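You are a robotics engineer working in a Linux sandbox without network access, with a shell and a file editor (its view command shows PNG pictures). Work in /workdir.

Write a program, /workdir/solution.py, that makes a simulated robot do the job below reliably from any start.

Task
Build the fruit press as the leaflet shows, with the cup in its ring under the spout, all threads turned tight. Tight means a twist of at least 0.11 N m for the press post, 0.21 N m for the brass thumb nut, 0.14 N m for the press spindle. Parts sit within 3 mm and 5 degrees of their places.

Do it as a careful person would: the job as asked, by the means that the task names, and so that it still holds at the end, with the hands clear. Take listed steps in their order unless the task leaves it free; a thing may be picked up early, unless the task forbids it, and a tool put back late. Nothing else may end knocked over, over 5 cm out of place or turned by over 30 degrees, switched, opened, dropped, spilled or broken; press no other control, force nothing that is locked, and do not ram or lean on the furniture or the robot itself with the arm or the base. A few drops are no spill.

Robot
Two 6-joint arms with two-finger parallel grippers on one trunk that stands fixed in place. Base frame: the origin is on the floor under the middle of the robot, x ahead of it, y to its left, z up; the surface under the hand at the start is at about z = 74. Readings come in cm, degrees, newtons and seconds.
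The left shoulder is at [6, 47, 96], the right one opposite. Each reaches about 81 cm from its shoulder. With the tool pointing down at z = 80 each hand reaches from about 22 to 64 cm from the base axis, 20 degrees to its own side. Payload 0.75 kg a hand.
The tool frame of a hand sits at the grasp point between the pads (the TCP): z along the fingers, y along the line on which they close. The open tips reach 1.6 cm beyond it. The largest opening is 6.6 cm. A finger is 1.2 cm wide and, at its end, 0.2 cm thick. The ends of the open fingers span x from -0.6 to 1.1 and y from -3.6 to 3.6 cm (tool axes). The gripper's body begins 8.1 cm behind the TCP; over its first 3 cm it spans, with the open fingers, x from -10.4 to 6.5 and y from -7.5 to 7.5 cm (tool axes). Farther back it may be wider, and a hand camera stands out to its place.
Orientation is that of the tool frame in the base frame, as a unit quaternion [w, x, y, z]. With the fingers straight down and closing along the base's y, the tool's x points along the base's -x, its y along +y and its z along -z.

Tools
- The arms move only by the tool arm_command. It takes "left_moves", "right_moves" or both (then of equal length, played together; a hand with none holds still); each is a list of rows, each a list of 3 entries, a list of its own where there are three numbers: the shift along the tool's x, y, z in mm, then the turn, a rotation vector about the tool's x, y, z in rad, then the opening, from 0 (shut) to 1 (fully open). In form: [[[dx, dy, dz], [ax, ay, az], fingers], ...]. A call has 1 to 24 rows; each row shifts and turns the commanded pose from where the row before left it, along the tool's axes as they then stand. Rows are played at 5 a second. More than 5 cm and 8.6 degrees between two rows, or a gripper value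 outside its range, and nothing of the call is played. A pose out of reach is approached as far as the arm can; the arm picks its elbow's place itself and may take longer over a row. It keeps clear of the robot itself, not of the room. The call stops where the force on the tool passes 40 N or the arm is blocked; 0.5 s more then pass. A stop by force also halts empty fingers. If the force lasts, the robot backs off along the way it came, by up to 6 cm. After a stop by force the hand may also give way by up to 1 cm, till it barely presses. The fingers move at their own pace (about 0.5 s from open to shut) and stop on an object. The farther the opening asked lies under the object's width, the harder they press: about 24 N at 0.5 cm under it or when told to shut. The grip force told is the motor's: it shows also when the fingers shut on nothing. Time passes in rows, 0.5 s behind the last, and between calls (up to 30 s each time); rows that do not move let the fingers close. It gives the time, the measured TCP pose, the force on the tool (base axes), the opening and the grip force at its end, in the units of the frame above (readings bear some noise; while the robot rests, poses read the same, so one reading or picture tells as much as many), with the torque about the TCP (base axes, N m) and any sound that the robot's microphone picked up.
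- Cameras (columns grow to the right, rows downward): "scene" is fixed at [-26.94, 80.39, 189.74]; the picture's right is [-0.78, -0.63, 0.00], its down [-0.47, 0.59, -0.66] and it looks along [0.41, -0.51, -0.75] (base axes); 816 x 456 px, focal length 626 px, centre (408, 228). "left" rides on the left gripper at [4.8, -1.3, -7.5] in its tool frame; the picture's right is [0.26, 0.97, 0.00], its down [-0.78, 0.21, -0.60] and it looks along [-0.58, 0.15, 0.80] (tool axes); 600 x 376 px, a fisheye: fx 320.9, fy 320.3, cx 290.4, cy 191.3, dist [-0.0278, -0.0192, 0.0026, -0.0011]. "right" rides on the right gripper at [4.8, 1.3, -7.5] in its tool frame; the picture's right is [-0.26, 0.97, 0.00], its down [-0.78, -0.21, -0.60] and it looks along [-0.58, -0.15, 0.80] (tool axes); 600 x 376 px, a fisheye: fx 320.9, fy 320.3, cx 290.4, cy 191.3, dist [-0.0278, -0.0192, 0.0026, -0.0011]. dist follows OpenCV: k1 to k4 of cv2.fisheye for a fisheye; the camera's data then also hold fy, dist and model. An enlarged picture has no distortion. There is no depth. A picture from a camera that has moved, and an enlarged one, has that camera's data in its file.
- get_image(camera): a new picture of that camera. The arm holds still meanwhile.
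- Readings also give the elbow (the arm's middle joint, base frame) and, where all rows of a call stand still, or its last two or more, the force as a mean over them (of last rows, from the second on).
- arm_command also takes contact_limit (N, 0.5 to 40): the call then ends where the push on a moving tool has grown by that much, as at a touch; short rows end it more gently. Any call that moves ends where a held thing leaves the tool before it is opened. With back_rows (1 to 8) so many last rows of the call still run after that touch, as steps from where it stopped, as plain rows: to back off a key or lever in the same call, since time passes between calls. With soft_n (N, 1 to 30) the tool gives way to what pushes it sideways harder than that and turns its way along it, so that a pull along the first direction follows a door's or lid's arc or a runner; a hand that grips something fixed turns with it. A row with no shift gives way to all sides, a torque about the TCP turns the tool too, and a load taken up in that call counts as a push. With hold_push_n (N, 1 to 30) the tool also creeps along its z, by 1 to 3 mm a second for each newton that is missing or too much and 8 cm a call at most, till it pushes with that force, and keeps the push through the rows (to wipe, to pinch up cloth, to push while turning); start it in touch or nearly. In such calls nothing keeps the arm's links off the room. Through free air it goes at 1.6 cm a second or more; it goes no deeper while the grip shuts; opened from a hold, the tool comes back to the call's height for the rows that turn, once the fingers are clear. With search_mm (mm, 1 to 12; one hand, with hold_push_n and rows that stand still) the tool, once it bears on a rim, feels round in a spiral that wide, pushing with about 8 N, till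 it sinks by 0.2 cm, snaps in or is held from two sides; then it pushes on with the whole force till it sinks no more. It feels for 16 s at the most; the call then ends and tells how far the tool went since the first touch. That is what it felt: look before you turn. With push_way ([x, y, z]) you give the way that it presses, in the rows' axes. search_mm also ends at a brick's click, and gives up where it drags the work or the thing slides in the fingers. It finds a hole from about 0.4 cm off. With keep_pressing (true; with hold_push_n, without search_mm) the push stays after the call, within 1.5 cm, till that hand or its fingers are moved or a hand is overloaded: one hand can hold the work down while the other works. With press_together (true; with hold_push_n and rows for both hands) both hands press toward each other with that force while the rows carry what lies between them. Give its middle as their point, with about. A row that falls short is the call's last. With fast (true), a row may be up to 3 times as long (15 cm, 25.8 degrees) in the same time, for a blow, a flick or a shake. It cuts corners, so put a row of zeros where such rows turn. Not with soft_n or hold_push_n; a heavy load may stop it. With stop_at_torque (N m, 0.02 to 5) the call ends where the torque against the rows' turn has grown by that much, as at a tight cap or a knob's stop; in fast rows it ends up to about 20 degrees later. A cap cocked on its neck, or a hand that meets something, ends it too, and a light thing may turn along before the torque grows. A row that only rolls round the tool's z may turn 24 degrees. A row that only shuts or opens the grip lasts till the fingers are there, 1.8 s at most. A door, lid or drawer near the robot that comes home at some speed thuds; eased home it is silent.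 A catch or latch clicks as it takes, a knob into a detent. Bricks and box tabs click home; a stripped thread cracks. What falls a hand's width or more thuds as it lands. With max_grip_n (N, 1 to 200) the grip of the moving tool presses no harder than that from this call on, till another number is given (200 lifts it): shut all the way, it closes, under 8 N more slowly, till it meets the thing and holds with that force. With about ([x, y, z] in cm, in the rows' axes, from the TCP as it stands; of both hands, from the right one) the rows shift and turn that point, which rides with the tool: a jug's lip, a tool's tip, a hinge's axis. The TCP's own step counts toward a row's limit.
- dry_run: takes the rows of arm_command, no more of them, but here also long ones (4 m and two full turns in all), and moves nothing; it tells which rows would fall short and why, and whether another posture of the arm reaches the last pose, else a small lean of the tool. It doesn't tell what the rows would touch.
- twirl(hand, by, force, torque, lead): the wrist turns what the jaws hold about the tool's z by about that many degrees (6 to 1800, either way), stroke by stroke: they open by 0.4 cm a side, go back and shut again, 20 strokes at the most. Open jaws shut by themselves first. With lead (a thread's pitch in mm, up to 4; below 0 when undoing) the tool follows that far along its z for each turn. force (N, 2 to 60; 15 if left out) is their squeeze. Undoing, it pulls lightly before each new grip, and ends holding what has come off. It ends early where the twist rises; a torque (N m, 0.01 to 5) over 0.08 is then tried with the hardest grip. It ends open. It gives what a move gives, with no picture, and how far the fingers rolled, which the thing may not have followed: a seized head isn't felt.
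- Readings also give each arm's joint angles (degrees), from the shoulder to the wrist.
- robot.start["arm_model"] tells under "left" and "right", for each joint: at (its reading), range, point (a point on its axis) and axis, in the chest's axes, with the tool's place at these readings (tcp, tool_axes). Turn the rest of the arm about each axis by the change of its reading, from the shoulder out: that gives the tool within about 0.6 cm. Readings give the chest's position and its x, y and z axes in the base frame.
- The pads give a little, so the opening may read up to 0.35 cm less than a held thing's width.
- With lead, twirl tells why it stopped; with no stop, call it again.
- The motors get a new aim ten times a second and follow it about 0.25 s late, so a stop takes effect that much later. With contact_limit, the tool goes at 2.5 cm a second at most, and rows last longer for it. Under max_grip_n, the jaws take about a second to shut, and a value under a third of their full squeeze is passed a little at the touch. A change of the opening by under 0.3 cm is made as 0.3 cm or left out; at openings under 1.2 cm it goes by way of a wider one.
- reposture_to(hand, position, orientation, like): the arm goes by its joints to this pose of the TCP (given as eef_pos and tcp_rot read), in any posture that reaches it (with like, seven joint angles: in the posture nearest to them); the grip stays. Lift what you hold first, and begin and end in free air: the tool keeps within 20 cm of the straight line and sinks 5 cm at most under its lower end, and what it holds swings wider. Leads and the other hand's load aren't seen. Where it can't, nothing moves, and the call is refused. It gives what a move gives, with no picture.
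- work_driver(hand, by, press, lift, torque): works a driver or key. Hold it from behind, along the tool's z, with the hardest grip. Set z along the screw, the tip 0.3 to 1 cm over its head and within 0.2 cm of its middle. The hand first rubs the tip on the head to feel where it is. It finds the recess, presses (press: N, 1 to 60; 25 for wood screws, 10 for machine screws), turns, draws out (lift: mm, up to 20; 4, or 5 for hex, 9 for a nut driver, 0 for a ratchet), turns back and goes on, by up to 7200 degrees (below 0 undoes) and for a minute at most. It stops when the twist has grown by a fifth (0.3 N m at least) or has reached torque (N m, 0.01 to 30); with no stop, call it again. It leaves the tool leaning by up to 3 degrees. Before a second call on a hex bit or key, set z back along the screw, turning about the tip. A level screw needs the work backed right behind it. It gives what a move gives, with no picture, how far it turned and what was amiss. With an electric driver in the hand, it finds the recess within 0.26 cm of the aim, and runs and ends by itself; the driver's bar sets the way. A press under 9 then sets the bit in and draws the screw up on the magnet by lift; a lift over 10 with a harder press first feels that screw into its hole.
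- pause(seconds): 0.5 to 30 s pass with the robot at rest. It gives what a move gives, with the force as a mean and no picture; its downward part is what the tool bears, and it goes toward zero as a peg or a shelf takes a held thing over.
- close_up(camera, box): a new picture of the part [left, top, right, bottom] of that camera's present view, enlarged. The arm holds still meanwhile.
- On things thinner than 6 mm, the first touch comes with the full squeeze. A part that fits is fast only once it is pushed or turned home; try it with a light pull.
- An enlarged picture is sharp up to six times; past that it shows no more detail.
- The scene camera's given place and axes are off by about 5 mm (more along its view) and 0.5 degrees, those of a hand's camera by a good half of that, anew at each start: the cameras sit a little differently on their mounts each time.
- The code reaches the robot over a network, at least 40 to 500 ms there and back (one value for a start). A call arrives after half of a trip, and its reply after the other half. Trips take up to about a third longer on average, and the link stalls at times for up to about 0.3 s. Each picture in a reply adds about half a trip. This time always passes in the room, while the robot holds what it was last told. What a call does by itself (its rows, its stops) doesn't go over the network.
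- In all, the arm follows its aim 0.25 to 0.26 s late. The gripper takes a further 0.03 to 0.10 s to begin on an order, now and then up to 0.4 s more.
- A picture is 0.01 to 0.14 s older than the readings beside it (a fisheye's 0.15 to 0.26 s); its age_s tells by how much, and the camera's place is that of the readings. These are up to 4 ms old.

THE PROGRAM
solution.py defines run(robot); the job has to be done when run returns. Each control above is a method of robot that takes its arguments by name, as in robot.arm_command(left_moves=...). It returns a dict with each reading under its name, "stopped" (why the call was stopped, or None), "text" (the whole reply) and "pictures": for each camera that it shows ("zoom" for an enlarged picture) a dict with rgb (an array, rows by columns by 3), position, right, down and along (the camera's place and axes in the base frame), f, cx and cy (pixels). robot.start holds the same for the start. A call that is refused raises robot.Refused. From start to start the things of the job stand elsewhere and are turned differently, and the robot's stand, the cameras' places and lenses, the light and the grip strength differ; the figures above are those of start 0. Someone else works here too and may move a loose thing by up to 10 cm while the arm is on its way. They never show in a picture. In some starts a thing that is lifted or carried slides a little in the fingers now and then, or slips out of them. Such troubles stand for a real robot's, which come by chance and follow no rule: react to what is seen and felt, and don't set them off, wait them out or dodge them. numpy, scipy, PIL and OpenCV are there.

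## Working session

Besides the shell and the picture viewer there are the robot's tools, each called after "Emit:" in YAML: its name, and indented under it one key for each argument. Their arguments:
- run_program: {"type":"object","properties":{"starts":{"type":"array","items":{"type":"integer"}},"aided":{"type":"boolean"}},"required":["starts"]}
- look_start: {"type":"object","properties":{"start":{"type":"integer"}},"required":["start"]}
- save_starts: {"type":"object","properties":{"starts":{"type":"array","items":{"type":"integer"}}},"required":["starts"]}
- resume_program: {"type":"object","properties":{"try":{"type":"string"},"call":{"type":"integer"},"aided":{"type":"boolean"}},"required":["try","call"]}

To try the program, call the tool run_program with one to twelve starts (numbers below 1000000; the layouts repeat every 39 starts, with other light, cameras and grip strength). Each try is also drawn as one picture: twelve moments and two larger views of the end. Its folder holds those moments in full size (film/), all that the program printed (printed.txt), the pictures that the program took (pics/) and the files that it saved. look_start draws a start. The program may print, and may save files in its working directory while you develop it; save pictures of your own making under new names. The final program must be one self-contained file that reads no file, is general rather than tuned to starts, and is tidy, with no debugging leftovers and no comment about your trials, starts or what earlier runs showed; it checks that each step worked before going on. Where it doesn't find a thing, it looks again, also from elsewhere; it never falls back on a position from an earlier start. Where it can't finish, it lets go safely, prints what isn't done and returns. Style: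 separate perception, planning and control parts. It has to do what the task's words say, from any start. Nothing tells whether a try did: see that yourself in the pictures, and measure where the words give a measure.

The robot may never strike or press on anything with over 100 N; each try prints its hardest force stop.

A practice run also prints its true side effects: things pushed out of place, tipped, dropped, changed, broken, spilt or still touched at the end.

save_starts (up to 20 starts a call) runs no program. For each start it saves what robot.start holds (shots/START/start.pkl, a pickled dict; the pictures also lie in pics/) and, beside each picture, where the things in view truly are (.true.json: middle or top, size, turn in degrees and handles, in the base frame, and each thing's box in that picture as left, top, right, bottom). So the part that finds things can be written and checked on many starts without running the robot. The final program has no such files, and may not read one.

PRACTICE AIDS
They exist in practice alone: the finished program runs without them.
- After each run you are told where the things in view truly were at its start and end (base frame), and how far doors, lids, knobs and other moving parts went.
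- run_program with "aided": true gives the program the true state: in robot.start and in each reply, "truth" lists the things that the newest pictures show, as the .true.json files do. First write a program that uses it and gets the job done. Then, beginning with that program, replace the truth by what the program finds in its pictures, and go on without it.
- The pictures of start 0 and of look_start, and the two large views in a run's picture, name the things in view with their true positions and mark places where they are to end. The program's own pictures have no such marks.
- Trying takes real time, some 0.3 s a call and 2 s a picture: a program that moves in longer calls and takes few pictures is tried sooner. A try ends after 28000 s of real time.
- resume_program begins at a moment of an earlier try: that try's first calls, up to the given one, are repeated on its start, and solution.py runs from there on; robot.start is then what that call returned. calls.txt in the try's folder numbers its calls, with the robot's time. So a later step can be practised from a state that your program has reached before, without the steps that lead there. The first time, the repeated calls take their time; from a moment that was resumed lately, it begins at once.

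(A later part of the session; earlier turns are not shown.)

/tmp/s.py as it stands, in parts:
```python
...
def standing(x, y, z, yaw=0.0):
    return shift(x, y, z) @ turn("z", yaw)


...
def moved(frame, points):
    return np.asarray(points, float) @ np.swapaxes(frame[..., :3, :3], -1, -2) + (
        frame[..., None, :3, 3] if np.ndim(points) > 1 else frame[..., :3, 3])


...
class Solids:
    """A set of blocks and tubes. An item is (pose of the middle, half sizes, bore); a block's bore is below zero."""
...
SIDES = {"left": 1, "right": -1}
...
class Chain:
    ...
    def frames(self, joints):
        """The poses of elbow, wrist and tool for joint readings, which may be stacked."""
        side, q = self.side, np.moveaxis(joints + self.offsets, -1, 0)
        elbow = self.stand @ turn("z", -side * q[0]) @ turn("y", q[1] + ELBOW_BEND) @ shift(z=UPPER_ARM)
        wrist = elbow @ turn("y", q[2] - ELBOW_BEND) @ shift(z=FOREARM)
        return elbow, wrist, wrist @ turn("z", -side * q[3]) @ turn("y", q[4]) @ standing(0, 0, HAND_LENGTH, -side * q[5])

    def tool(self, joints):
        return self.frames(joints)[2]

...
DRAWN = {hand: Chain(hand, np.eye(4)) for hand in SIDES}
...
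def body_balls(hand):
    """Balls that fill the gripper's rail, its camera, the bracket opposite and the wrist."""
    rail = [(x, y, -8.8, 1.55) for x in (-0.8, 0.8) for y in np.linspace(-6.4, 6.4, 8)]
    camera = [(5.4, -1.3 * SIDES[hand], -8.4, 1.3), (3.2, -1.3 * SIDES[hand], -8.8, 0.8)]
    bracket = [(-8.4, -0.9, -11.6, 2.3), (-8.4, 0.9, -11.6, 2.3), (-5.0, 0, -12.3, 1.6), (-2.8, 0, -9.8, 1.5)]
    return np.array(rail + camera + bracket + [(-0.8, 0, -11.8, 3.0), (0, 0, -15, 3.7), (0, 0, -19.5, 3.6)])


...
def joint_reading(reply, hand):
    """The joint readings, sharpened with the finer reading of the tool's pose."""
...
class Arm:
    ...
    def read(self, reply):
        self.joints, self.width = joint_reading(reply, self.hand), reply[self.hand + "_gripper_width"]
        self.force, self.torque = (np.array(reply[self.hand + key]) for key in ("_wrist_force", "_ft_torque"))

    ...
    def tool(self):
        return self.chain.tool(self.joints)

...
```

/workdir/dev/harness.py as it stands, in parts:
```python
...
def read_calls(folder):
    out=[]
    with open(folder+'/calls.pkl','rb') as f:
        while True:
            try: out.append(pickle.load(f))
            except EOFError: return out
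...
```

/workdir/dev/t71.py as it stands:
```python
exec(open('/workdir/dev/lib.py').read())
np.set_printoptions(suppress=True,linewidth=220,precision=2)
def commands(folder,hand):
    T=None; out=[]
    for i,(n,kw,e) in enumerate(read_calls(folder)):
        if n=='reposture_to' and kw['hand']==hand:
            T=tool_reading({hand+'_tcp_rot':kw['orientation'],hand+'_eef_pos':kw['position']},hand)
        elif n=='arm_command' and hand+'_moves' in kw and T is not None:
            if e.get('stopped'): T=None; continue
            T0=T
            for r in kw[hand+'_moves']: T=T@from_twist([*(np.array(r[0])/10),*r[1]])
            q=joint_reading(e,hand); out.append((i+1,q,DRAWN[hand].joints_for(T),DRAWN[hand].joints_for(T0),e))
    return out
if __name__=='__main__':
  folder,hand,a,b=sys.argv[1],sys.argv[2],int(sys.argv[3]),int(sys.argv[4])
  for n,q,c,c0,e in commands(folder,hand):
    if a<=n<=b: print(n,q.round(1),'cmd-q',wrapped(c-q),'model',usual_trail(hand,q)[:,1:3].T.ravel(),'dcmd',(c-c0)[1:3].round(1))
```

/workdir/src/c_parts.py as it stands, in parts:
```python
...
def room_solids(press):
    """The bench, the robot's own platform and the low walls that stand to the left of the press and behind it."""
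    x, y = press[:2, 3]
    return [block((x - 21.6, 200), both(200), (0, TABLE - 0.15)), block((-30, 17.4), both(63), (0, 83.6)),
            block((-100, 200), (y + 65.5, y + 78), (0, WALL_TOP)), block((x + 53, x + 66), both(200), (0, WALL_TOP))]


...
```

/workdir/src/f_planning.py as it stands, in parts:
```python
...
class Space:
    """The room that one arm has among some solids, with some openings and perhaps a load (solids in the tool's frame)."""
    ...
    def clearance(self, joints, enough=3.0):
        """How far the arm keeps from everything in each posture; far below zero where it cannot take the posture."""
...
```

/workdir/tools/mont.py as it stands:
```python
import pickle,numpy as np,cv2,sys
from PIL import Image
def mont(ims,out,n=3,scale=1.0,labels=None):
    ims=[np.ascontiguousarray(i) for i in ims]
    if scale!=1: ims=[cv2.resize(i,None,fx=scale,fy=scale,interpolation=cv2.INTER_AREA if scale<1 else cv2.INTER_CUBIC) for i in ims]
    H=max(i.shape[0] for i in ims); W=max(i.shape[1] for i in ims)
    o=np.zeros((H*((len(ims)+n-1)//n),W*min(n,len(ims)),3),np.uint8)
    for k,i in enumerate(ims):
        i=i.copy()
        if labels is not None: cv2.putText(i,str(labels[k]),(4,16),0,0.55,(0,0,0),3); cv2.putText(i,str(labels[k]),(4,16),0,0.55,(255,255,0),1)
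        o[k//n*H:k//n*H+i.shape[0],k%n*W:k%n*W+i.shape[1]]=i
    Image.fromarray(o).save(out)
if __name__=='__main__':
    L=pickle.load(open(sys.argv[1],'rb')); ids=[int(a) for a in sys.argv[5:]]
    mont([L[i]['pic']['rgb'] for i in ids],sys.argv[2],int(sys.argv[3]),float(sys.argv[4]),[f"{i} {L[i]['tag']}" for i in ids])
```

```bash
cd /workdir; export OMP_NUM_THREADS=1 OPENBLAS_NUM_THREADS=1; cat dev/t72.py; python dev/t71.py runs/037_start35 right 440 720 | cut -c1-110 | awk 'NR%3==0' | head -80
```

```text
exec(open('/workdir/dev/t71.py').read().split("if __name__")[0])
img=np.full((1400,1500,3),255,np.uint8); row=0
for s in map(int,sys.argv[2:]):
  for hand in SIDES:
    L=commands(f'/workdir/runs/{sys.argv[1]}_start{s}',hand); y0=88+175*row; row+=1
    cv2.line(img,(0,y0),(1500,y0),(0,0,0)); cv2.putText(img,f'{s} {hand}',(0,y0-60),0,.5,(0,0,0))
    for d in (-60,60): cv2.line(img,(0,y0+d),(1500,y0+d),(220,220,220))
    for n,q,c,c0,e in L:
        if np.isnan(c).any(): continue
        A,B=DRAWN[hand].tool(q+usual_trail(hand,q).mean(0)),DRAWN[hand].tool(c)
        r=(B-A)[:3,3]
        for k,col in enumerate(((0,0,255),(0,160,0),(255,0,0))): cv2.circle(img,(int(n*1.3),int(y0-np.clip(30*r[k],-85,85))),1,col,-1)
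for n in range(0,1200,100): cv2.putText(img,str(n),(int(n*1.3),12),0,.4,(0,0,0))
cv2.imwrite('/tmp/m.png',img)
447 [ 28.3  -5.1 133.3   4.8  42.6 142.9] cmd-q [ 0.11  0.1   0.2   0.68 -0.77 -0.63] model [-1.12 -0.16 -0.79
451 [ 35.2   3.6 110.3   1.4  56.4  69.9] cmd-q [ 0.12 -0.54 -0.65  0.19 -0.37 -0.34] model [-1.43 -0.22 -0.87
454 [  55.9   41.1   49.7   -6.9   79.1 -154.2] cmd-q [ 0.11 -0.67 -1.05  0.07 -0.05 -0.02] model [-2.14 -0.36
459 [  55.9   41.4   52.5   -6.8   76.1 -153.7] cmd-q [-0.13 -0.96  0.73  0.03 -1.07 -0.18] model [-2.14 -0.36
462 [  56.2   40.1   51.2   -7.    78.7 -153.5] cmd-q [ 0.02 -2.24 -1.15  0.21  0.24 -0.18] model [-2.13 -0.36
470 [ 45.8  52.   36.7  22.5  90.5 -88.8] cmd-q [ 0.15 -2.46  0.01  0.54 -0.28 -0.24] model [-2.2  -0.38 -0.89
473 [ 62.7  50.   40.3 -27.5  87.5  88.1] cmd-q [ 0.06 -0.64 -0.83 -0.08  0.12 -0.11] model [-2.19 -0.37 -0.89
476 [ 45.8  51.7  36.8  22.4  90.4 -89.1] cmd-q [-0.1  -0.4  -0.92  0.55  0.12 -0.06] model [-2.2  -0.37 -0.89
479 [54.1 30.9 74.7 -1.8 48.4 -1.6] cmd-q [-0.3  -2.21  0.02  0.64 -0.36 -0.34] model [-2.06 -0.35 -0.95  0.01
482 [53.9 30.9 74.5 -1.2 48.6 -2. ] cmd-q [ 0.16 -2.22  0.19 -0.11 -0.63  0.12] model [-2.06 -0.35 -0.95  0.01
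485 [ 45.8  51.8  36.8  22.3  90.4 -89. ] cmd-q [-0.16 -0.51 -0.68  0.68 -0.07 -0.26] model [-2.2  -0.38 -0.89
488 [ 62.8  49.8  40.6 -27.6  87.3  87.9] cmd-q [ 0.01 -0.46 -0.78  0.01 -0.04  0.24] model [-2.19 -0.37 -0.89
491 [ 45.8  52.3  36.1  22.4  90.8 -89.1] cmd-q [-0.19 -0.96  0.19  0.7  -0.63 -0.26] model [-2.2  -0.38 -0.89
494 [54.1 31.  74.7 -1.8 48.4 -1.3] cmd-q [-0.3  -2.25  0.17  0.8  -0.61 -0.72] model [-2.06 -0.35 -0.94  0.01
497 [53.9 31.  74.7 -1.1 48.4 -2.1] cmd-q [ 0.21 -2.2   0.19 -0.2  -0.69  0.23] model [-2.06 -0.35 -0.94  0.01
500 [ 45.8  52.   36.9  22.4  90.2 -89.2] cmd-q [-0.17 -0.73 -0.31  0.66 -0.27 -0.33] model [-2.2  -0.38 -0.89
503 [ 62.6  50.2  40.1 -27.3  87.5  88. ] cmd-q [ 0.17 -0.93  0.12 -0.31 -0.63  0.26] model [-2.19 -0.37 -0.89
506 [ 45.8  52.1  36.7  22.4  90.2 -89.4] cmd-q [-0.17 -0.91  0.01  0.72 -0.45 -0.11] model [-2.2  -0.38 -0.89
509 [ 44.9  52.2  33.2  22.4  93.7 -88.4] cmd-q [-0.2  -0.46 -0.81  0.8   0.06  0.18] model [-2.2  -0.37 -0.88
516 [ 45.8  52.4  36.1  22.5  90.7 -89.1] cmd-q [ 0.14 -3.01  1.45  0.56 -1.32 -0.45] model [-2.2  -0.38 -0.88
519 [ 45.8  51.8  37.6  22.4  89.7 -89.3] cmd-q [-0.14 -0.56 -0.73  0.7   0.04 -0.23] model [-2.2  -0.38 -0.89
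522 [ 45.8  52.1  37.   22.5  90.2 -89.2] cmd-q [-0.16 -0.86 -0.14  0.58 -0.47 -0.36] model [-2.2  -0.38 -0.89
525 [ 45.8  51.6  37.8  22.5  89.5 -89.2] cmd-q [-0.14 -0.45 -0.89  0.62  0.1  -0.39] model [-2.2  -0.37 -0.89
528 [ 45.8  52.1  37.   22.4  90.1 -89.1] cmd-q [-0.15 -0.9  -0.08  0.65 -0.47 -0.5 ] model [-2.2  -0.38 -0.89
531 [ 45.9  51.7  37.6  22.3  89.5 -89. ] cmd-q [-0.27 -0.54 -0.58  0.77 -0.   -0.62] model [-2.2  -0.38 -0.89
534 [ 45.9  52.   37.1  22.4  89.9 -89.2] cmd-q [-0.19 -0.84 -0.16  0.71 -0.37 -0.42] model [-2.2  -0.38 -0.89
537 [ 45.8  51.5  37.9  22.3  89.3 -89.3] cmd-q [-0.18 -0.42 -0.85  0.75  0.16 -0.36] model [-2.2  -0.37 -0.89
540 [ 45.8  51.3  38.6  22.4  89.  -89.5] cmd-q [-0.15 -0.15 -1.55  0.67  0.48 -0.16] model [-2.19 -0.37 -0.89
543 [ 45.8  52.3  36.6  22.5  90.2 -89. ] cmd-q [-0.16 -1.09  0.39  0.6  -0.66 -0.64] model [-2.2  -0.38 -0.89
546 [ 45.8  51.7  37.6  22.4  89.5 -89.3] cmd-q [-0.14 -0.6  -0.57  0.73 -0.02 -0.31] model [-2.2  -0.38 -0.89
549 [ 45.9  51.3  38.4  22.2  89.1 -89.4] cmd-q [-0.21 -0.21 -1.34  0.84  0.41 -0.26] model [-2.2  -0.37 -0.89
552 [ 46.   46.6  47.3  22.1  81.4 -82.6] cmd-q [-0.24 -2.56  0.52  0.81 -0.73  0.73] model [-2.17 -0.37 -0.9 
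555 [ 46.9  40.5  58.4  20.8  69.9 -69.9] cmd-q [-0.09 -2.31  0.14  0.59 -0.22  0.55] model [-2.13 -0.36 -0.91
558 [ 47.7  37.6  63.6  18.8  64.  -59.6] cmd-q [-0.12 -2.42  0.38  0.84 -0.72 -0.2 ] model [-2.11 -0.36 -0.92
561 [ 44.1  54.   25.1  22.4  99.5 -86.5] cmd-q [-0.26 -0.27 -1.15  0.85  0.35  0.21] model [-2.2  -0.37 -0.87
567 [  35.4   19.   142.6   76.2   27.9 -128.4] cmd-q [ 0.81  1.96 -1.16  3.84 -0.02 -3.54] model [-1.05 -0.15
570 [  35.4   19.1  142.    75.3   28.4 -127.7] cmd-q [ 2.17  4.58 -1.48  9.29 -0.53 -8.09] model [-1.06 -0.15
574 [ 52.3  47.5  30.6  15.5  77.  -38.2] cmd-q [ 0.69 -0.05  1.08  0.95 -3.49 -0.1 ] model [-2.28 -0.39 -0.95
579 [ 51.   43.2  41.6  22.   67.6 -42.4] cmd-q [ 0.85 -1.56  2.12  1.55 -4.05 -1.04] model [-2.27 -0.39 -0.97
582 [ 51.4  44.   40.4  22.   68.2 -42.1] cmd-q [ 0.75 -1.41  1.52  1.32 -3.72 -0.67] model [-2.28 -0.39 -0.97
585 [ 50.7  43.1  41.4  22.   68.3 -42.4] cmd-q [ 0.87 -2.    0.57  0.76 -3.07 -0.2 ] model [-2.27 -0.39 -0.97
590 [ 51.   42.7  44.3  21.7  65.8 -43.6] cmd-q [ 0.83 -2.07  1.44  1.58 -3.54 -0.86] model [-2.26 -0.39 -0.97
593 [ 51.5  44.1  40.8  21.   67.8 -42.2] cmd-q [ 0.83 -1.75  1.55  1.47 -3.64 -0.56] model [-2.28 -0.39 -0.97
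596 [ 51.6  44.1  49.3  22.7  60.6 -45.4] cmd-q [ 0.83  0.42 -0.17  1.31 -2.88 -0.43] model [-2.28 -0.39 -0.97
599 [ 49.1  39.1  49.9  23.   65.8 -45.8] cmd-q [ 0.66 -1.18  1.26  0.92 -2.81 -0.63] model [-2.21 -0.38 -0.96
673 [ 48.8  30.8  63.6  49.   44.6 -63.4] cmd-q [ 0.95  1.34 -0.5   2.24 -2.32 -1.72] model [-2.19 -0.37 -1.01
706 [ 31.    0.  134.8  13.4  33.7 -51.9] cmd-q [ 1.77  2.42  0.69  1.97 -4.51 -0.23] model [-1.15 -0.17 -0.76
710 [ 33.7  12.6 133.9  19.2  22.4 -55.8] cmd-q [ 2.05  3.77 -0.98  5.04 -3.95 -3.45] model [-1.21 -0.18 -0.67
713 [ 34.2  13.9 133.8  21.   21.2 -57.4] cmd-q [ 1.97  3.85 -1.13  5.28 -3.42 -3.54] model [-1.22 -0.18 -0.66
719 [55.3 36.7 48.5 -6.5 79.9 14.5] cmd-q [ 0.82  1.19 -0.27  0.3  -2.33  1.3 ] model [-2.11 -0.36 -0.93  0.01
```

```bash
cd /workdir; export OMP_NUM_THREADS=1 OPENBLAS_NUM_THREADS=1; python dev/t71.py runs/037_start35 right 561 575 | cut -c1-180; python - <<'E'
exec(open('/workdir/dev/lib.py').read())
L=read_calls('runs/037_start35')
for i in range(563,572):
    n,kw,e=L[i]; print(i+1,n,{k:(len(v) if isinstance(v,list) else v) for k,v in kw.items()},e['text'][:420].replace('\n',' | '))
E
cat src/b_robot.py | sed -n 1,121p
```

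```text
561 [ 44.1  54.   25.1  22.4  99.5 -86.5] cmd-q [-0.26 -0.27 -1.15  0.85  0.35  0.21] model [-2.2  -0.37 -0.87  0.04] dcmd [ 2.  -8.3]
564 [  30.4    9.7  143.8   59.3   32.2 -114.6] cmd-q [-0.23 -0.64  0.34  2.   -0.21 -1.79] model [-1.01 -0.14 -0.59  0.18] dcmd [-44.7 120.2]
566 [  33.9   16.5  143.1   71.6   28.9 -124.8] cmd-q [ 0.27  0.4  -0.72  1.55  0.13 -1.42] model [-1.04 -0.14 -0.54  0.2 ] dcmd [ 7.9 -1.8]
567 [  35.4   19.   142.6   76.2   27.9 -128.4] cmd-q [ 0.81  1.96 -1.16  3.84 -0.02 -3.54] model [-1.05 -0.15 -0.52  0.21] dcmd [ 4. -1.]
568 [  35.3   19.8  142.1   76.4   28.2 -129. ] cmd-q [ 1.23  2.37 -1.17  5.28 -0.15 -4.5 ] model [-1.05 -0.15 -0.52  0.21] dcmd [ 1.2 -0.5]
569 [  35.    19.7  142.    76.6   28.8 -129.4] cmd-q [ 1.98  3.17 -1.3   6.57 -0.66 -5.3 ] model [-1.05 -0.15 -0.52  0.21] dcmd [ 0.8 -0.2]
570 [  35.4   19.1  142.    75.3   28.4 -127.7] cmd-q [ 2.17  4.58 -1.48  9.29 -0.53 -8.09] model [-1.06 -0.15 -0.53  0.21] dcmd [ 0.8 -0.2]
571 [  35.4   19.1  142.    75.8   28.4 -128.6] cmd-q [ 2.15  4.58 -1.51  8.81 -0.54 -7.16] model [-1.06 -0.15 -0.53  0.21] dcmd [0. 0.]
572 [  35.4    7.9  143.    57.6   32.8 -109.2] cmd-q [ 2.16  3.26 -0.55  8.13 -2.05 -7.15] model [-1.03 -0.14 -0.62  0.16] dcmd [-12.6   2. ]
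574 [ 52.3  47.5  30.6  15.5  77.  -38.2] cmd-q [ 0.69 -0.05  1.08  0.95 -3.49 -0.1 ] model [-2.28 -0.39 -0.95  0.01] dcmd [  36.3 -110.8]
564 arm_command {'right_moves': 19} t: 1342.9 | left_eef_pos: [27.24, -3.88, 92.87] | left_tcp_rot: [-0.25, 0.877, -0.047, 0.408] | left_wrist_force: [0.6, -0.1, -0.7] | left_ft_torque: [-0.01, -0.01, 0.01] | left_gripper_width: 2.81 | left_gripper_force: 0.0 | left_joint angles: [83.7, 61.9, 0.0, 30.4, -54.6, 107.2, -110.2] | left_elbow: [9.22, 17.9, 104.89] | right_eef_pos: [24.67, -25.44, 80.16] | right_tcp_rot: [-0.131, 0.698, -0.673, -0.209] | right_wrist_force: [1.7, 
565 close_up {'camera': 'right', 'box': 4} 0.97 times; it has an f, cx and cy of its own
566 arm_command {'right_moves': 6} t: 1345.8 | left_eef_pos: [27.24, -3.88, 92.87] | left_tcp_rot: [-0.25, 0.877, -0.047, 0.408] | left_wrist_force: [0.3, 0.2, -0.8] | left_ft_torque: [0.0, 0.01, 0.04] | left_gripper_width: 2.81 | left_gripper_force: 0.0 | left_joint angles: [83.7, 61.9, 0.0, 30.4, -54.6, 107.2, -110.2] | left_elbow: [9.22, 17.9, 104.89] | right_eef_pos: [24.11, -23.81, 77.47] | right_tcp_rot: [-0.132, 0.696, -0.672, -0.214] | right_wrist_force: [-1.3, -1.
567 arm_command {'right_moves': 4} t: 1347.3 | left_eef_pos: [27.24, -3.88, 92.87] | left_tcp_rot: [-0.251, 0.876, -0.046, 0.408] | left_wrist_force: [0.2, -0.8, 0.0] | left_ft_torque: [0.02, -0.01, 0.01] | left_gripper_width: 2.81 | left_gripper_force: 0.1 | left_joint angles: [83.7, 61.9, 0.0, 30.4, -54.6, 107.2, -110.2] | left_elbow: [9.22, 17.9, 104.89] | right_eef_pos: [23.91, -23.16, 76.52] | right_tcp_rot: [-0.132, 0.696, -0.672, -0.214] | right_wrist_force: [-1.1, 
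568 arm_command {'right_moves': 5} t: 1349.3 | left_eef_pos: [27.24, -3.88, 92.87] | left_tcp_rot: [-0.251, 0.876, -0.046, 0.408] | left_wrist_force: [-0.2, 0.7, -0.7] | left_ft_torque: [0.02, -0.01, 0.0] | left_gripper_width: 2.81 | left_gripper_force: 0.1 | left_joint angles: [83.7, 61.9, 0.0, 30.4, -54.6, 107.2, -110.2] | left_elbow: [9.22, 17.9, 104.89] | right_eef_pos: [23.92, -23.05, 76.28] | right_tcp_rot: [-0.13, 0.698, -0.67, -0.217] | right_wrist_force: [-1.3, -1
569 arm_command {'right_moves': 5} t: 1351.2 | left_eef_pos: [27.24, -3.88, 92.87] | left_tcp_rot: [-0.251, 0.876, -0.046, 0.408] | left_wrist_force: [-0.2, 0.7, 0.6] | left_ft_torque: [-0.03, 0.0, -0.02] | left_gripper_width: 2.81 | left_gripper_force: 0.0 | left_joint angles: [83.7, 61.9, 0.0, 30.4, -54.6, 107.2, -110.2] | left_elbow: [9.22, 17.9, 104.89] | right_eef_pos: [24.02, -22.98, 76.41] | right_tcp_rot: [-0.132, 0.697, -0.669, -0.221] | right_wrist_force: [-1.5, 
570 arm_command {'right_moves': 5} t: 1353.0 | left_eef_pos: [27.24, -3.88, 92.87] | left_tcp_rot: [-0.251, 0.876, -0.046, 0.408] | left_wrist_force: [0.1, -0.3, -0.2] | left_ft_torque: [-0.01, 0.03, -0.01] | left_gripper_width: 2.81 | left_gripper_force: 0.1 | left_joint angles: [83.7, 61.9, 0.0, 30.4, -54.6, 107.2, -110.2] | left_elbow: [9.22, 17.9, 104.89] | right_eef_pos: [24.0, -22.95, 76.59] | right_tcp_rot: [-0.132, 0.697, -0.67, -0.217] | right_wrist_force: [-0.9, 
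571 arm_command {'right_moves': 1} t: 1354.2 | left_eef_pos: [27.24, -3.88, 92.87] | left_tcp_rot: [-0.251, 0.876, -0.046, 0.408] | left_wrist_force: [-0.2, 0.2, 0.1] | left_mean force: [-0.28, 0.33, -0.22] | left_ft_torque: [0.0, 0.02, -0.01] | left_gripper_width: 2.81 | left_gripper_force: 0.0 | left_joint angles: [83.7, 61.9, 0.0, 30.4, -54.6, 107.2, -110.2] | left_elbow: [9.22, 17.9, 104.89] | right_eef_pos: [24.02, -22.9, 76.61] | right_tcp_rot: [-0.135, 0.7, -0.667, 
572 arm_command {'right_moves': 7} t: 1356.6 | left_eef_pos: [27.24, -3.88, 92.87] | left_tcp_rot: [-0.251, 0.876, -0.046, 0.408] | left_wrist_force: [-0.8, 0.9, 0.5] | left_ft_torque: [0.02, 0.01, -0.03] | left_gripper_width: 2.81 | left_gripper_force: 0.0 | left_joint angles: [83.7, 61.9, 0.0, 30.4, -54.6, 107.2, -110.2] | left_elbow: [9.22, 17.9, 104.89] | right_eef_pos: [23.32, -23.5, 81.2] | right_tcp_rot: [-0.126, 0.709, -0.66, -0.215] | right_wrist_force: [3.1, 0.9,
# ======================================================================================================================
# The robot's build
# ======================================================================================================================

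SIDES = {"left": 1, "right": -1}
UPPER_ARM, ELBOW_BEND, FOREARM, HAND_LENGTH = 30.594, 11.31, 30.0, 19.97
JOINT_RANGE = np.array([[-170, -98, 24, -169, 6, -169], [170, 70, 172, 169, 123, 169]], float)
FULL_OPENING, FINGER_TIP, PAD_MIDDLE = 6.6, 1.6, 0.3


class Chain:
    """The build of one arm. Its joints, its camera and its stand may be off their drawing by a little."""

    def __init__(self, hand, mount):
        self.hand, self.side, self.stated_mount = hand, SIDES[hand], mount
        self.adjust(np.zeros(18))

    def adjust(self, errors):
        self.offsets, self.mount = errors[:6], self.stated_mount @ from_twist(errors[6:12])
        self.stand = shift(6.0, 47.0 * self.side, 96.0) @ from_twist(errors[12:])
        return self

    def frames(self, joints):
        """The poses of elbow, wrist and tool for joint readings, which may be stacked."""
        side, q = self.side, np.moveaxis(joints + self.offsets, -1, 0)
        elbow = self.stand @ turn("z", -side * q[0]) @ turn("y", q[1] + ELBOW_BEND) @ shift(z=UPPER_ARM)
        wrist = elbow @ turn("y", q[2] - ELBOW_BEND) @ shift(z=FOREARM)
        return elbow, wrist, wrist @ turn("z", -side * q[3]) @ turn("y", q[4]) @ standing(0, 0, HAND_LENGTH, -side * q[5])

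    def tool(self, joints):
        return self.frames(joints)[2]

    def camera(self, joints):
        return self.tool(joints) @ self.mount

    def joints_for(self, tool):
        """Joint readings for tool poses, elbow up and wrist bent down; NaN where the arm is too short."""
        side, tool = self.side, inv(self.stand) @ tool
        x, y, z = np.moveaxis(tool[..., :3, 3] - HAND_LENGTH * tool[..., :3, 2], -1, 0)
        cosine = (x * x + y * y + z * z - UPPER_ARM ** 2 - FOREARM ** 2) / (2 * UPPER_ARM * FOREARM)
        bend = np.arccos(np.where(np.abs(cosine) <= 1, cosine, np.nan))
        rise = np.arctan2(np.hypot(x, y), z) - np.arctan2(FOREARM * np.sin(bend), UPPER_ARM + FOREARM * np.cos(bend))
        swing = np.arctan2(y, x)
        rest = turn("y", -np.degrees(rise + bend)) @ turn("z", -np.degrees(swing)) @ tool
        joints = [-side * swing, rise, bend, -side * np.arctan2(rest[..., 1, 2], rest[..., 0, 2]),
                  np.arccos(rest[..., 2, 2].clip(-1, 1)), -side * np.arctan2(rest[..., 2, 1], -rest[..., 2, 0])]
        return np.degrees(np.stack(joints, -1)) + [0, -ELBOW_BEND, ELBOW_BEND, 0, 0, 0] - self.offsets

    def jacobian(self, joints):
        """The tool's twist, in its own axes, for a degree of each joint."""
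        return to_twist(inv(self.tool(joints)) @ self.tool(joints + 0.01 * np.eye(6))).T / 0.01

    def bearing_to(self, place):
        return math.degrees(math.atan2(*(place[:2] - self.stand[:2, 3])[::-1]))

    def solids(self, joints, opening):
        elbow, wrist, tool = self.frames(joints)
        return [tube(5.0, (-UPPER_ARM, 3), frame=elbow), tube(3.6, (-FOREARM, 3), frame=wrist),
                *placed(tool, hand_solids(opening))]


DRAWN = {hand: Chain(hand, np.eye(4)) for hand in SIDES}


def joint_room(joints):
    """How many degrees the joint that is nearest to an end of its range has left."""
    return np.nan_to_num(np.minimum(joints - JOINT_RANGE[0], JOINT_RANGE[1] - joints), nan=-99).min(-1)


def pointing(place, bearing=0.0, tilt=0.0, roll=0.0):
    """A tool pose: fingers down, swung out by tilt toward the bearing, then rolled about themselves."""
    return pose(place) @ turn("z", bearing) @ turn("y", 180 - np.asarray(tilt)) @ turn("z", roll)


def pinching(place, bearing, tilt, depth):
    """A tool pose like pointing, with the place between the pads at some depth from their tips."""
    return pointing(place, bearing, tilt) @ shift(-PAD_MIDDLE, 0, np.subtract(depth, FINGER_TIP))


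def finger_section(z):
    """A finger's range across (x) and outward from half the opening (y) at a place along it."""
    along = [-7.5, -5.6, -4.4, FINGER_TIP]
    return [np.interp(z, along, ends) for ends in
            ([-1.9, -2.5, -2.6, -0.25], [1.9, 2.6, 2.6, 0.85], [0.6, 0.6, 0.5, 0.0], [2.5, 2.5, 2.45, 0.2])]


def finger_corners(opening, sign, stations):
    sections = [(z, finger_section(z)) for z in stations]
    return np.array([(x, sign * (opening / 2 + y), z) for z, ends in sections for x in ends[:2] for y in ends[2:]])


def finger_balls(opening):
    """Balls (x, y, z, radius) that fill both fingers."""
    balls = []
    for z in (1.5, 1.1, 0.5, -0.2, -1.1, -2.2, -3.4, -4.7, -6.3):
        left, right, inner, outer = finger_section(z)
        radius = (outer - inner) / 2 + 0.02
        balls += [(x, sign * (opening + inner + outer) / 2, z, radius)
                  for x in np.linspace(left + 0.8 * radius, right - 0.8 * radius, 3) for sign in (1, -1)]
    return np.array(balls)


def body_balls(hand):
    """Balls that fill the gripper's rail, its camera, the bracket opposite and the wrist."""
    rail = [(x, y, -8.8, 1.55) for x in (-0.8, 0.8) for y in np.linspace(-6.4, 6.4, 8)]
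    camera = [(5.4, -1.3 * SIDES[hand], -8.4, 1.3), (3.2, -1.3 * SIDES[hand], -8.8, 0.8)]
    bracket = [(-8.4, -0.9, -11.6, 2.3), (-8.4, 0.9, -11.6, 2.3), (-5.0, 0, -12.3, 1.6), (-2.8, 0, -9.8, 1.5)]
    return np.array(rail + camera + bracket + [(-0.8, 0, -11.8, 3.0), (0, 0, -15, 3.7), (0, 0, -19.5, 3.6)])


def hand_solids(opening, wider=0.0):
    """Solids round a hand, in its tool's frame, whose fingers may open wider."""
    solids = [tube(3.8, (-HAND_LENGTH - 2, -9)), block((-10.4, -2), (-2.3, 2.3), (-13.7, -9.3)),
              block((-2.0, 2.0), (-7.6, 7.6), (-10, -7.3)), block((2, 6.5), (-2.4, 2.4), (-9.5, -7.2))]
    for near, far in itertools.pairwise((FINGER_TIP, 0.8, -0.2, -1.5, -3, -7.3)):
        left, right, _, outer = finger_section(max(far, -4.4))
        solids += [block((left, right), (sign * opening / 2, sign * ((opening + wider) / 2 + outer)), (far, near))
                   for sign in (1, -1)]
    return solids
```

```bash
cd /workdir; export OMP_NUM_THREADS=1 OPENBLAS_NUM_THREADS=1; python - <<'E'
exec(open('/workdir/dev/lib.py').read())
L=read_calls('runs/037_start35')
for i in range(565,571):
    n,kw,e=L[i]; print(i+1,n,[k for k in e if 'left' not in k and 'right' not in k]); print('   ',[l for l in e['text'].split('\n') if not l.startswith(('left','right','chest','truth','t:'))][:4] if len(e['text'])<1e9 else '')
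import collections,re
C=collections.Counter()
for f in sorted(glob.glob('runs/037_start*')):
    for i,(n,kw,e) in enumerate(read_calls(f)):
        if n!='arm_command': continue
        for l in e['text'].split('\n'):
            if not l.startswith(('left_','right_','chest','truth','t:')): C[re.sub(r'[-\d.]+','#',l)[:150]]+=1
for k,v in C.most_common(25): print(v,k)
E
```

```text
566 arm_command ['stopped', 'text', 't', 'chest position', 'chest axes', 'truth', 'pictures']
    []
567 arm_command ['stopped', 'text', 't', 'chest position', 'chest axes', 'truth', 'pictures']
    []
568 arm_command ['stopped', 'text', 't', 'chest position', 'chest axes', 'truth', 'pictures']
    []
569 arm_command ['stopped', 'text', 't', 'chest position', 'chest axes', 'truth', 'pictures']
    []
570 arm_command ['stopped', 'text', 't', 'chest position', 'chest axes', 'truth', 'pictures']
    []
571 arm_command ['stopped', 'text', 't', 'chest position', 'chest axes', 'truth', 'pictures']
    []
7891 left joints allow a turn about the tool's z of: [#, #]
4180 right joints allow a turn about the tool's z of: [#, #]
2796 stops so far: #, the hardest at # N
412 stops so far: #
294 stopped in row # (left hand): the force on the tool passed its limit at # N (the readings are from after the stop); the commanded pose is now the meas
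3 heard: thud
3 right hand out of reach, approached as far as the arm can: row # (row #: the arm would meet the robot's body; short by # cm and # degrees)
2 stopped in row # (right hand): the held thing left the tool; the commanded pose is now the measured one
1 stopped in row # (left hand): the held thing left the tool; the commanded pose is now the measured one
1 stopped in row # (left hand): the arm was blocked; the commanded pose is now the measured one
1 stopped in row # (right hand): the arm was blocked (hand on the other arm); the commanded pose is now the measured one
```

```bash
cd /workdir; export OMP_NUM_THREADS=1 OPENBLAS_NUM_THREADS=1; python - <<'E'
exec(open('/workdir/dev/lib.py').read())
import collections,re
for f in sorted(glob.glob('runs/03[5-7]_start*')):
    if not os.path.exists(f+'/calls.pkl'): continue
    for i,(n,kw,e) in enumerate(read_calls(f)):
        for l in e['text'].split('\n'):
            if 'out of reach' in l or 'blocked' in l: print(f,i+1,l[:260],[e[h+'_eef_pos'] for h in SIDES])
C=collections.Counter()
for f in sorted(glob.glob('runs/037_start*')):
    for i,(n,kw,e) in enumerate(read_calls(f)):
        if e.get('stopped'): C[f,re.sub(r'[-\d.]+','#',e['stopped'])[:100]]+=1
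print(C)
E
grep -n "def room_solids" -A14 src/c_parts.py
```

```text
runs/036_start11 100 stopped in row 10 (left hand): the arm was blocked; the commanded pose is now the measured one [[51.06, -11.52, 88.53], [29.9, -41.04, 118.05]]
runs/036_start25 490 left hand out of reach, approached as far as the arm can: row 1 (row 1: the arm can't take that pose from this posture; short by 0.0 cm and 3.0 degrees) [[45.94, 21.19, 95.87], [29.63, -41.09, 117.97]]
runs/037_start34 594 stopped in row 6 (left hand): the arm was blocked; the commanded pose is now the measured one [[28.53, -10.3, 76.65], [29.96, -40.98, 118.09]]
runs/037_start35 567 right hand out of reach, approached as far as the arm can: row 3 (row 3: the arm would meet the robot's body; short by 0.3 cm and 0.0 degrees) [[27.24, -3.88, 92.87], [23.91, -23.16, 76.52]]
runs/037_start35 569 right hand out of reach, approached as far as the arm can: row 5 (row 5: the arm would meet the robot's body; short by 0.4 cm and 0.0 degrees) [[27.24, -3.88, 92.87], [24.02, -22.98, 76.41]]
runs/037_start35 570 right hand out of reach, approached as far as the arm can: row 4 (row 4: the arm would meet the robot's body; short by 0.3 cm and 0.0 degrees) [[27.24, -3.88, 92.87], [24.0, -22.95, 76.59]]
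runs/037_start35 1657 stopped in row 10 (right hand): the arm was blocked (hand on the other arm); the commanded pose is now the measured one [[42.62, 14.58, 103.01], [32.89, 7.16, 98.77]]
Counter({('runs/037_start35', 'stopped in row # (left hand): the force on the tool passed its limit at # N (the readings are from a'): 95, ('runs/037_start0', 'stopped in row # (left hand): the force on the tool passed its limit at # N (the readings are from a'): 77, ('runs/037_start36', 'stopped in row # (left hand): the force on the tool passed its limit at # N (the readings are from a'): 77, ('runs/037_start16', 'stopped in row # (left hand): the force on the tool passed its limit at # N (the readings are from a'): 45, ('runs/037_start0', 'stopped in row # (left hand): the held thing left the tool; the commanded pose is now the measured o'): 1, ('runs/037_start17', 'stopped in row # (right hand): the held thing left the tool; the commanded pose is now the measured '): 1, ('runs/037_start19', 'stopped in row # (right hand): the held thing left the tool; the commanded pose is now the measured '): 1, ('runs/037_start34', 'stopped in row # (left hand): the arm was blocked; the commanded pose is now the measured one'): 1, ('runs/037_start35', 'stopped in row # (right hand): the arm was blocked (hand on the other arm); the commanded pose is no'): 1})
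350:def room_solids(press):
351-    """The bench, the robot's own platform and the low walls that stand to the left of the press and behind it."""
352-    x, y = press[:2, 3]
353-    return [block((x - 21.6, 200), both(200), (0, TABLE - 0.15)), block((-30, 17.4), both(63), (0, 83.6)),
354-            block((-100, 200), (y + 65.5, y + 78), (0, WALL_TOP)), block((x + 53, x + 66), both(200), (0, WALL_TOP))]
355-
356-
357-BASE, STAVE, STAVE_RACK, RAM, CUP = base_shape(), stave_shape(), stave_rack_shape(), ram_shape(), cup_shape()
358-HOOP, YOKE, POST_RACK, POST, NUT = hoop_shape(), yoke_shape(), post_rack_shape(), post_shape(), nut_shape()
359-SPINDLE, LEAFLET = spindle_shape(), leaflet_shape()
360-SPINDLE_SEAT = shift(z=0.5)
361-STAVE_SEATS = [shift(4.2 * i, 2.8 * j, 0.8) for j in (1, -1) for i in range(-2, 3)]
362-POST_SEATS = [shift(10.5 * side, 0, 2.8) for side in (1, -1)]
363-NUT_SEATS = [shift(5.6 * side, 0, 2.8) for side in (1, -1)]
364-
```

```bash
cd /workdir; export OMP_NUM_THREADS=1 OPENBLAS_NUM_THREADS=1; grep -n "^\[16[3-6][0-9]\]" runs/037_start35/notes.txt | cut -c1-170 | tail -22; python - <<'E'
exec(open('/workdir/dev/lib.py').read())
np.set_printoptions(suppress=True,linewidth=220,precision=2)
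L=read_calls('runs/037_start35')
for i in (566,568,569):
    e=L[i][2]; q=joint_reading(e,'right'); ch=DRAWN['right']
    sp=Space(ch,[room_solids(standing(41,10,74))[1]],3.9)
    print(i+1,sp.clearance(q[None],8), ch.tool(q)[:3,:], [f[:3,3] for f in ch.frames(q)])
    S=Solids([room_solids(standing(41,10,74))[1]])
    for b in body_balls('right'): print('   ',b,S.clearance(moved(ch.tool(q),b[None,:3])[None],b[3:],8).round(2),end=';')
    print()
for i in range(1652,1659):
    n,kw,e=L[i]; print(i+1,n,list(kw),[e.get(h+'_eef_pos') for h in SIDES],e.get('stopped'), e.get('right_wrist_force'))
E
```

```text
1158:[1639] anchor left support=0.54 seen=481 err=[ 0.06  0.07 -0.06  0.11 -0.21 -0.08]
1159:[1640] anchor right support=0.65 seen=342 err=[ 0.11 -0.04  0.01  0.   -0.06 -0.1 ]
1160:[1640] measure spindle left support=0.69 seen=126 err=[-0.    0.   -0.    0.06  0.02 -0.19]
1161:[1640] measure spindle right support=0.69 seen=126 err=[-0.    0.   -0.    0.06  0.02 -0.19]
1162:[1640] placed spindle off=[-0.    0.   -0.    0.06  0.02 -0.19] at=[-0.03 -0.05 16.9 ] yaw=45.52
1163:[1645] push angle=89 lag=0.85 up=0.01 F=-1.12
1164:[1646] push angle=120 lag=-0.09 up=-0.03 F=2.54
1165:[1647] push angle=142 lag=7.30 up=-0.05 F=8.59
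1166:[1648] push angle=163 lag=16.20 up=-0.05 F=19.02
1167:[1649] lean went=-1.18 up=-0.04 F=4.64 force=[-3.1  3.5  3.5] radius=2.75
1168:[1653] side view merit=1.28 stay=False sight=[-21.94  -1.86   9.92] across=0.71
1169:[1655] anchor left support=0.52 seen=600 err=[ 0.04  0.04 -0.05  0.04 -0.21 -0.12]
1170:[1656] anchor right support=0.63 seen=324 err=[ 0.08 -0.02 -0.04 -0.02 -0.07 -0.09]
1171:[1656] measure spindle left support=0.68 seen=124 err=[ 0.01 -0.   -0.   -0.05 -0.03  0.14]
1172:[1656] measure spindle right support=0.68 seen=124 err=[ 0.01 -0.   -0.   -0.05 -0.03  0.14]
1173:[1656] placed spindle off=[ 0.01 -0.   -0.   -0.05 -0.03  0.14] at=[-0.03 -0.05 16.9 ] yaw=45.66
1174:[1657] trouble the right arm was stopped on its way 
1175:[1662] crank Crank(merit=-15.5, hand='left', bearing=-46.299425060947435, tilt=5, first=238.70057493905256) 
1176:[1666] push angle=105 lag=-15.22 up=0.23 F=-2.36
1177:[1667] push angle=138 lag=-18.54 up=0.23 F=2.32
1178:[1668] push angle=162 lag=-12.83 up=0.32 F=4.31
1179:[1669] push angle=175 lag=4.35 up=0.20 F=17.62
567 [-0.23] [[  0.    -0.99  -0.12  23.91]
 [ -0.88  -0.06   0.47 -23.16]
 [ -0.48   0.1   -0.87  76.52]] [array([ 18.58, -38.07, 122.42]), array([ 26.33, -32.57,  93.97]), array([ 23.91, -23.16,  76.52])]
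    [-0.8  -6.4  -8.8   1.55] [8.];    [-0.8  -4.57 -8.8   1.55] [8.];    [-0.8  -2.74 -8.8   1.55] [8.];    [-0.8  -0.91 -8.8   1.55] [6.98];    [-0.8   0.91 -8.8   1.55] [5.2];    [-0.8   2.74 -8.8   1.55] [3.46];    [-0.8   4.57 -8.8   1.55] [1.82];    [-0.8   6.4  -8.8   1.55] [0.51];    [ 0.8  -6.4  -8.8   1.55] [8.];    [ 0.8  -4.57 -8.8   1.55] [8.];    [ 0.8  -2.74 -8.8   1.55] [8.];    [ 0.8  -0.91 -8.8   1.55] [6.94];    [ 0.8   0.91 -8.8   1.55] [5.13];    [ 0.8   2.74 -8.8   1.55] [3.33];    [ 0.8   4.57 -8.8   1.55] [1.57];    [ 0.8   6.4  -8.8   1.55] [-0.03];    [ 5.4  1.3 -8.4  1.3] [4.96];    [ 3.2  1.3 -8.8  0.8] [5.5];    [ -8.4  -0.9 -11.6   2.3] [8.];    [ -8.4   0.9 -11.6   2.3] [7.69];    [ -5.    0.  -12.3   1.6] [8.];    [-2.8  0.  -9.8  1.5] [6.68];    [ -0.8   0.  -11.8   3. ] [5.72];    [  0.    0.  -15.    3.7] [6.58];    [  0.    0.  -19.5   3.6] [8.];
569 [-0.13] [[  0.01  -0.99  -0.13  24.02]
 [ -0.87  -0.07   0.48 -22.98]
 [ -0.49   0.11  -0.87  76.41]] [array([ 18.92, -37.96, 122.22]), array([ 26.62, -32.57,  93.73]), array([ 24.02, -22.98,  76.41])]
    [-0.8  -6.4  -8.8   1.55] [8.];    [-0.8  -4.57 -8.8   1.55] [8.];    [-0.8  -2.74 -8.8   1.55] [8.];    [-0.8  -0.91 -8.8   1.55] [7.15];    [-0.8   0.91 -8.8   1.55] [5.37];    [-0.8   2.74 -8.8   1.55] [3.62];    [-0.8   4.57 -8.8   1.55] [1.94];    [-0.8   6.4  -8.8   1.55] [0.54];    [ 0.8  -6.4  -8.8   1.55] [8.];    [ 0.8  -4.57 -8.8   1.55] [8.];    [ 0.8  -2.74 -8.8   1.55] [8.];    [ 0.8  -0.91 -8.8   1.55] [7.13];    [ 0.8   0.91 -8.8   1.55] [5.32];    [ 0.8   2.74 -8.8   1.55] [3.51];    [ 0.8   4.57 -8.8   1.55] [1.74];    [ 0.8   6.4  -8.8   1.55] [0.07];    [ 5.4  1.3 -8.4  1.3] [5.16];    [ 3.2  1.3 -8.8  0.8] [5.7];    [ -8.4  -0.9 -11.6   2.3] [8.];    [ -8.4   0.9 -11.6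   2.3] [7.76];    [ -5.    0.  -12.3   1.6] [8.];    [-2.8  0.  -9.8  1.5] [6.81];    [ -0.8   0.  -11.8   3. ] [5.84];    [  0.    0.  -15.    3.7] [6.66];    [  0.    0.  -19.5   3.6] [8.];
570 [-0.07] [[  0.01  -0.99  -0.13  24.  ]
 [ -0.88  -0.07   0.47 -22.95]
 [ -0.48   0.11  -0.87  76.59]] [array([ 18.63, -38.03, 122.38]), array([ 26.54, -32.41,  93.99]), array([ 24.  , -22.95,  76.59])]
    [-0.8  -6.4  -8.8   1.55] [8.];    [-0.8  -4.57 -8.8   1.55] [8.];    [-0.8  -2.74 -8.8   1.55] [8.];    [-0.8  -0.91 -8.8   1.55] [7.12];    [-0.8   0.91 -8.8   1.55] [5.35];    [-0.8   2.74 -8.8   1.55] [3.62];    [-0.8   4.57 -8.8   1.55] [1.98];    [-0.8   6.4  -8.8   1.55] [0.66];    [ 0.8  -6.4  -8.8   1.55] [8.];    [ 0.8  -4.57 -8.8   1.55] [8.];    [ 0.8  -2.74 -8.8   1.55] [8.];    [ 0.8  -0.91 -8.8   1.55] [7.09];    [ 0.8   0.91 -8.8   1.55] [5.28];    [ 0.8   2.74 -8.8   1.55] [3.49];    [ 0.8   4.57 -8.8   1.55] [1.73];    [ 0.8   6.4  -8.8   1.55] [0.13];    [ 5.4  1.3 -8.4  1.3] [5.12];    [ 3.2  1.3 -8.8  0.8] [5.66];    [ -8.4  -0.9 -11.6   2.3] [8.];    [ -8.4   0.9 -11.6   2.3] [7.84];    [ -5.    0.  -12.3   1.6] [8.];    [-2.8  0.  -9.8  1.5] [6.84];    [ -0.8   0.  -11.8   3. ] [5.88];    [  0.    0.  -15.    3.7] [6.75];    [  0.    0.  -19.5   3.6] [8.];
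1653 arm_command ['left_moves'] [[41.56, 13.84, 102.85], [34.07, -38.51, 113.27]] None [1.0, 1.2, 1.6]
1654 arm_command ['right_moves'] [[41.59, 13.8, 102.89], [32.19, 10.79, 101.3]] None [-1.3, -6.6, -0.5]
1655 close_up ['camera', 'box'] [None, None] None None
1656 close_up ['camera', 'box'] [None, None] None None
1657 arm_command ['right_moves'] [[42.62, 14.58, 103.01], [32.89, 7.16, 98.77]] stopped in row 10 (right hand): the arm was blocked (hand on the other arm); the commanded pose is now the measured one [-1.8, -6.6, -1.9]
1658 arm_command ['left_moves'] [[43.43, 15.31, 102.99], [32.86, 7.25, 98.84]] None [-1.8, -5.4, -1.3]
1659 arm_command ['left_moves'] [[43.44, 15.33, 103.01], [32.86, 7.27, 98.84]] None [-1.4, -5.7, -0.3]
```

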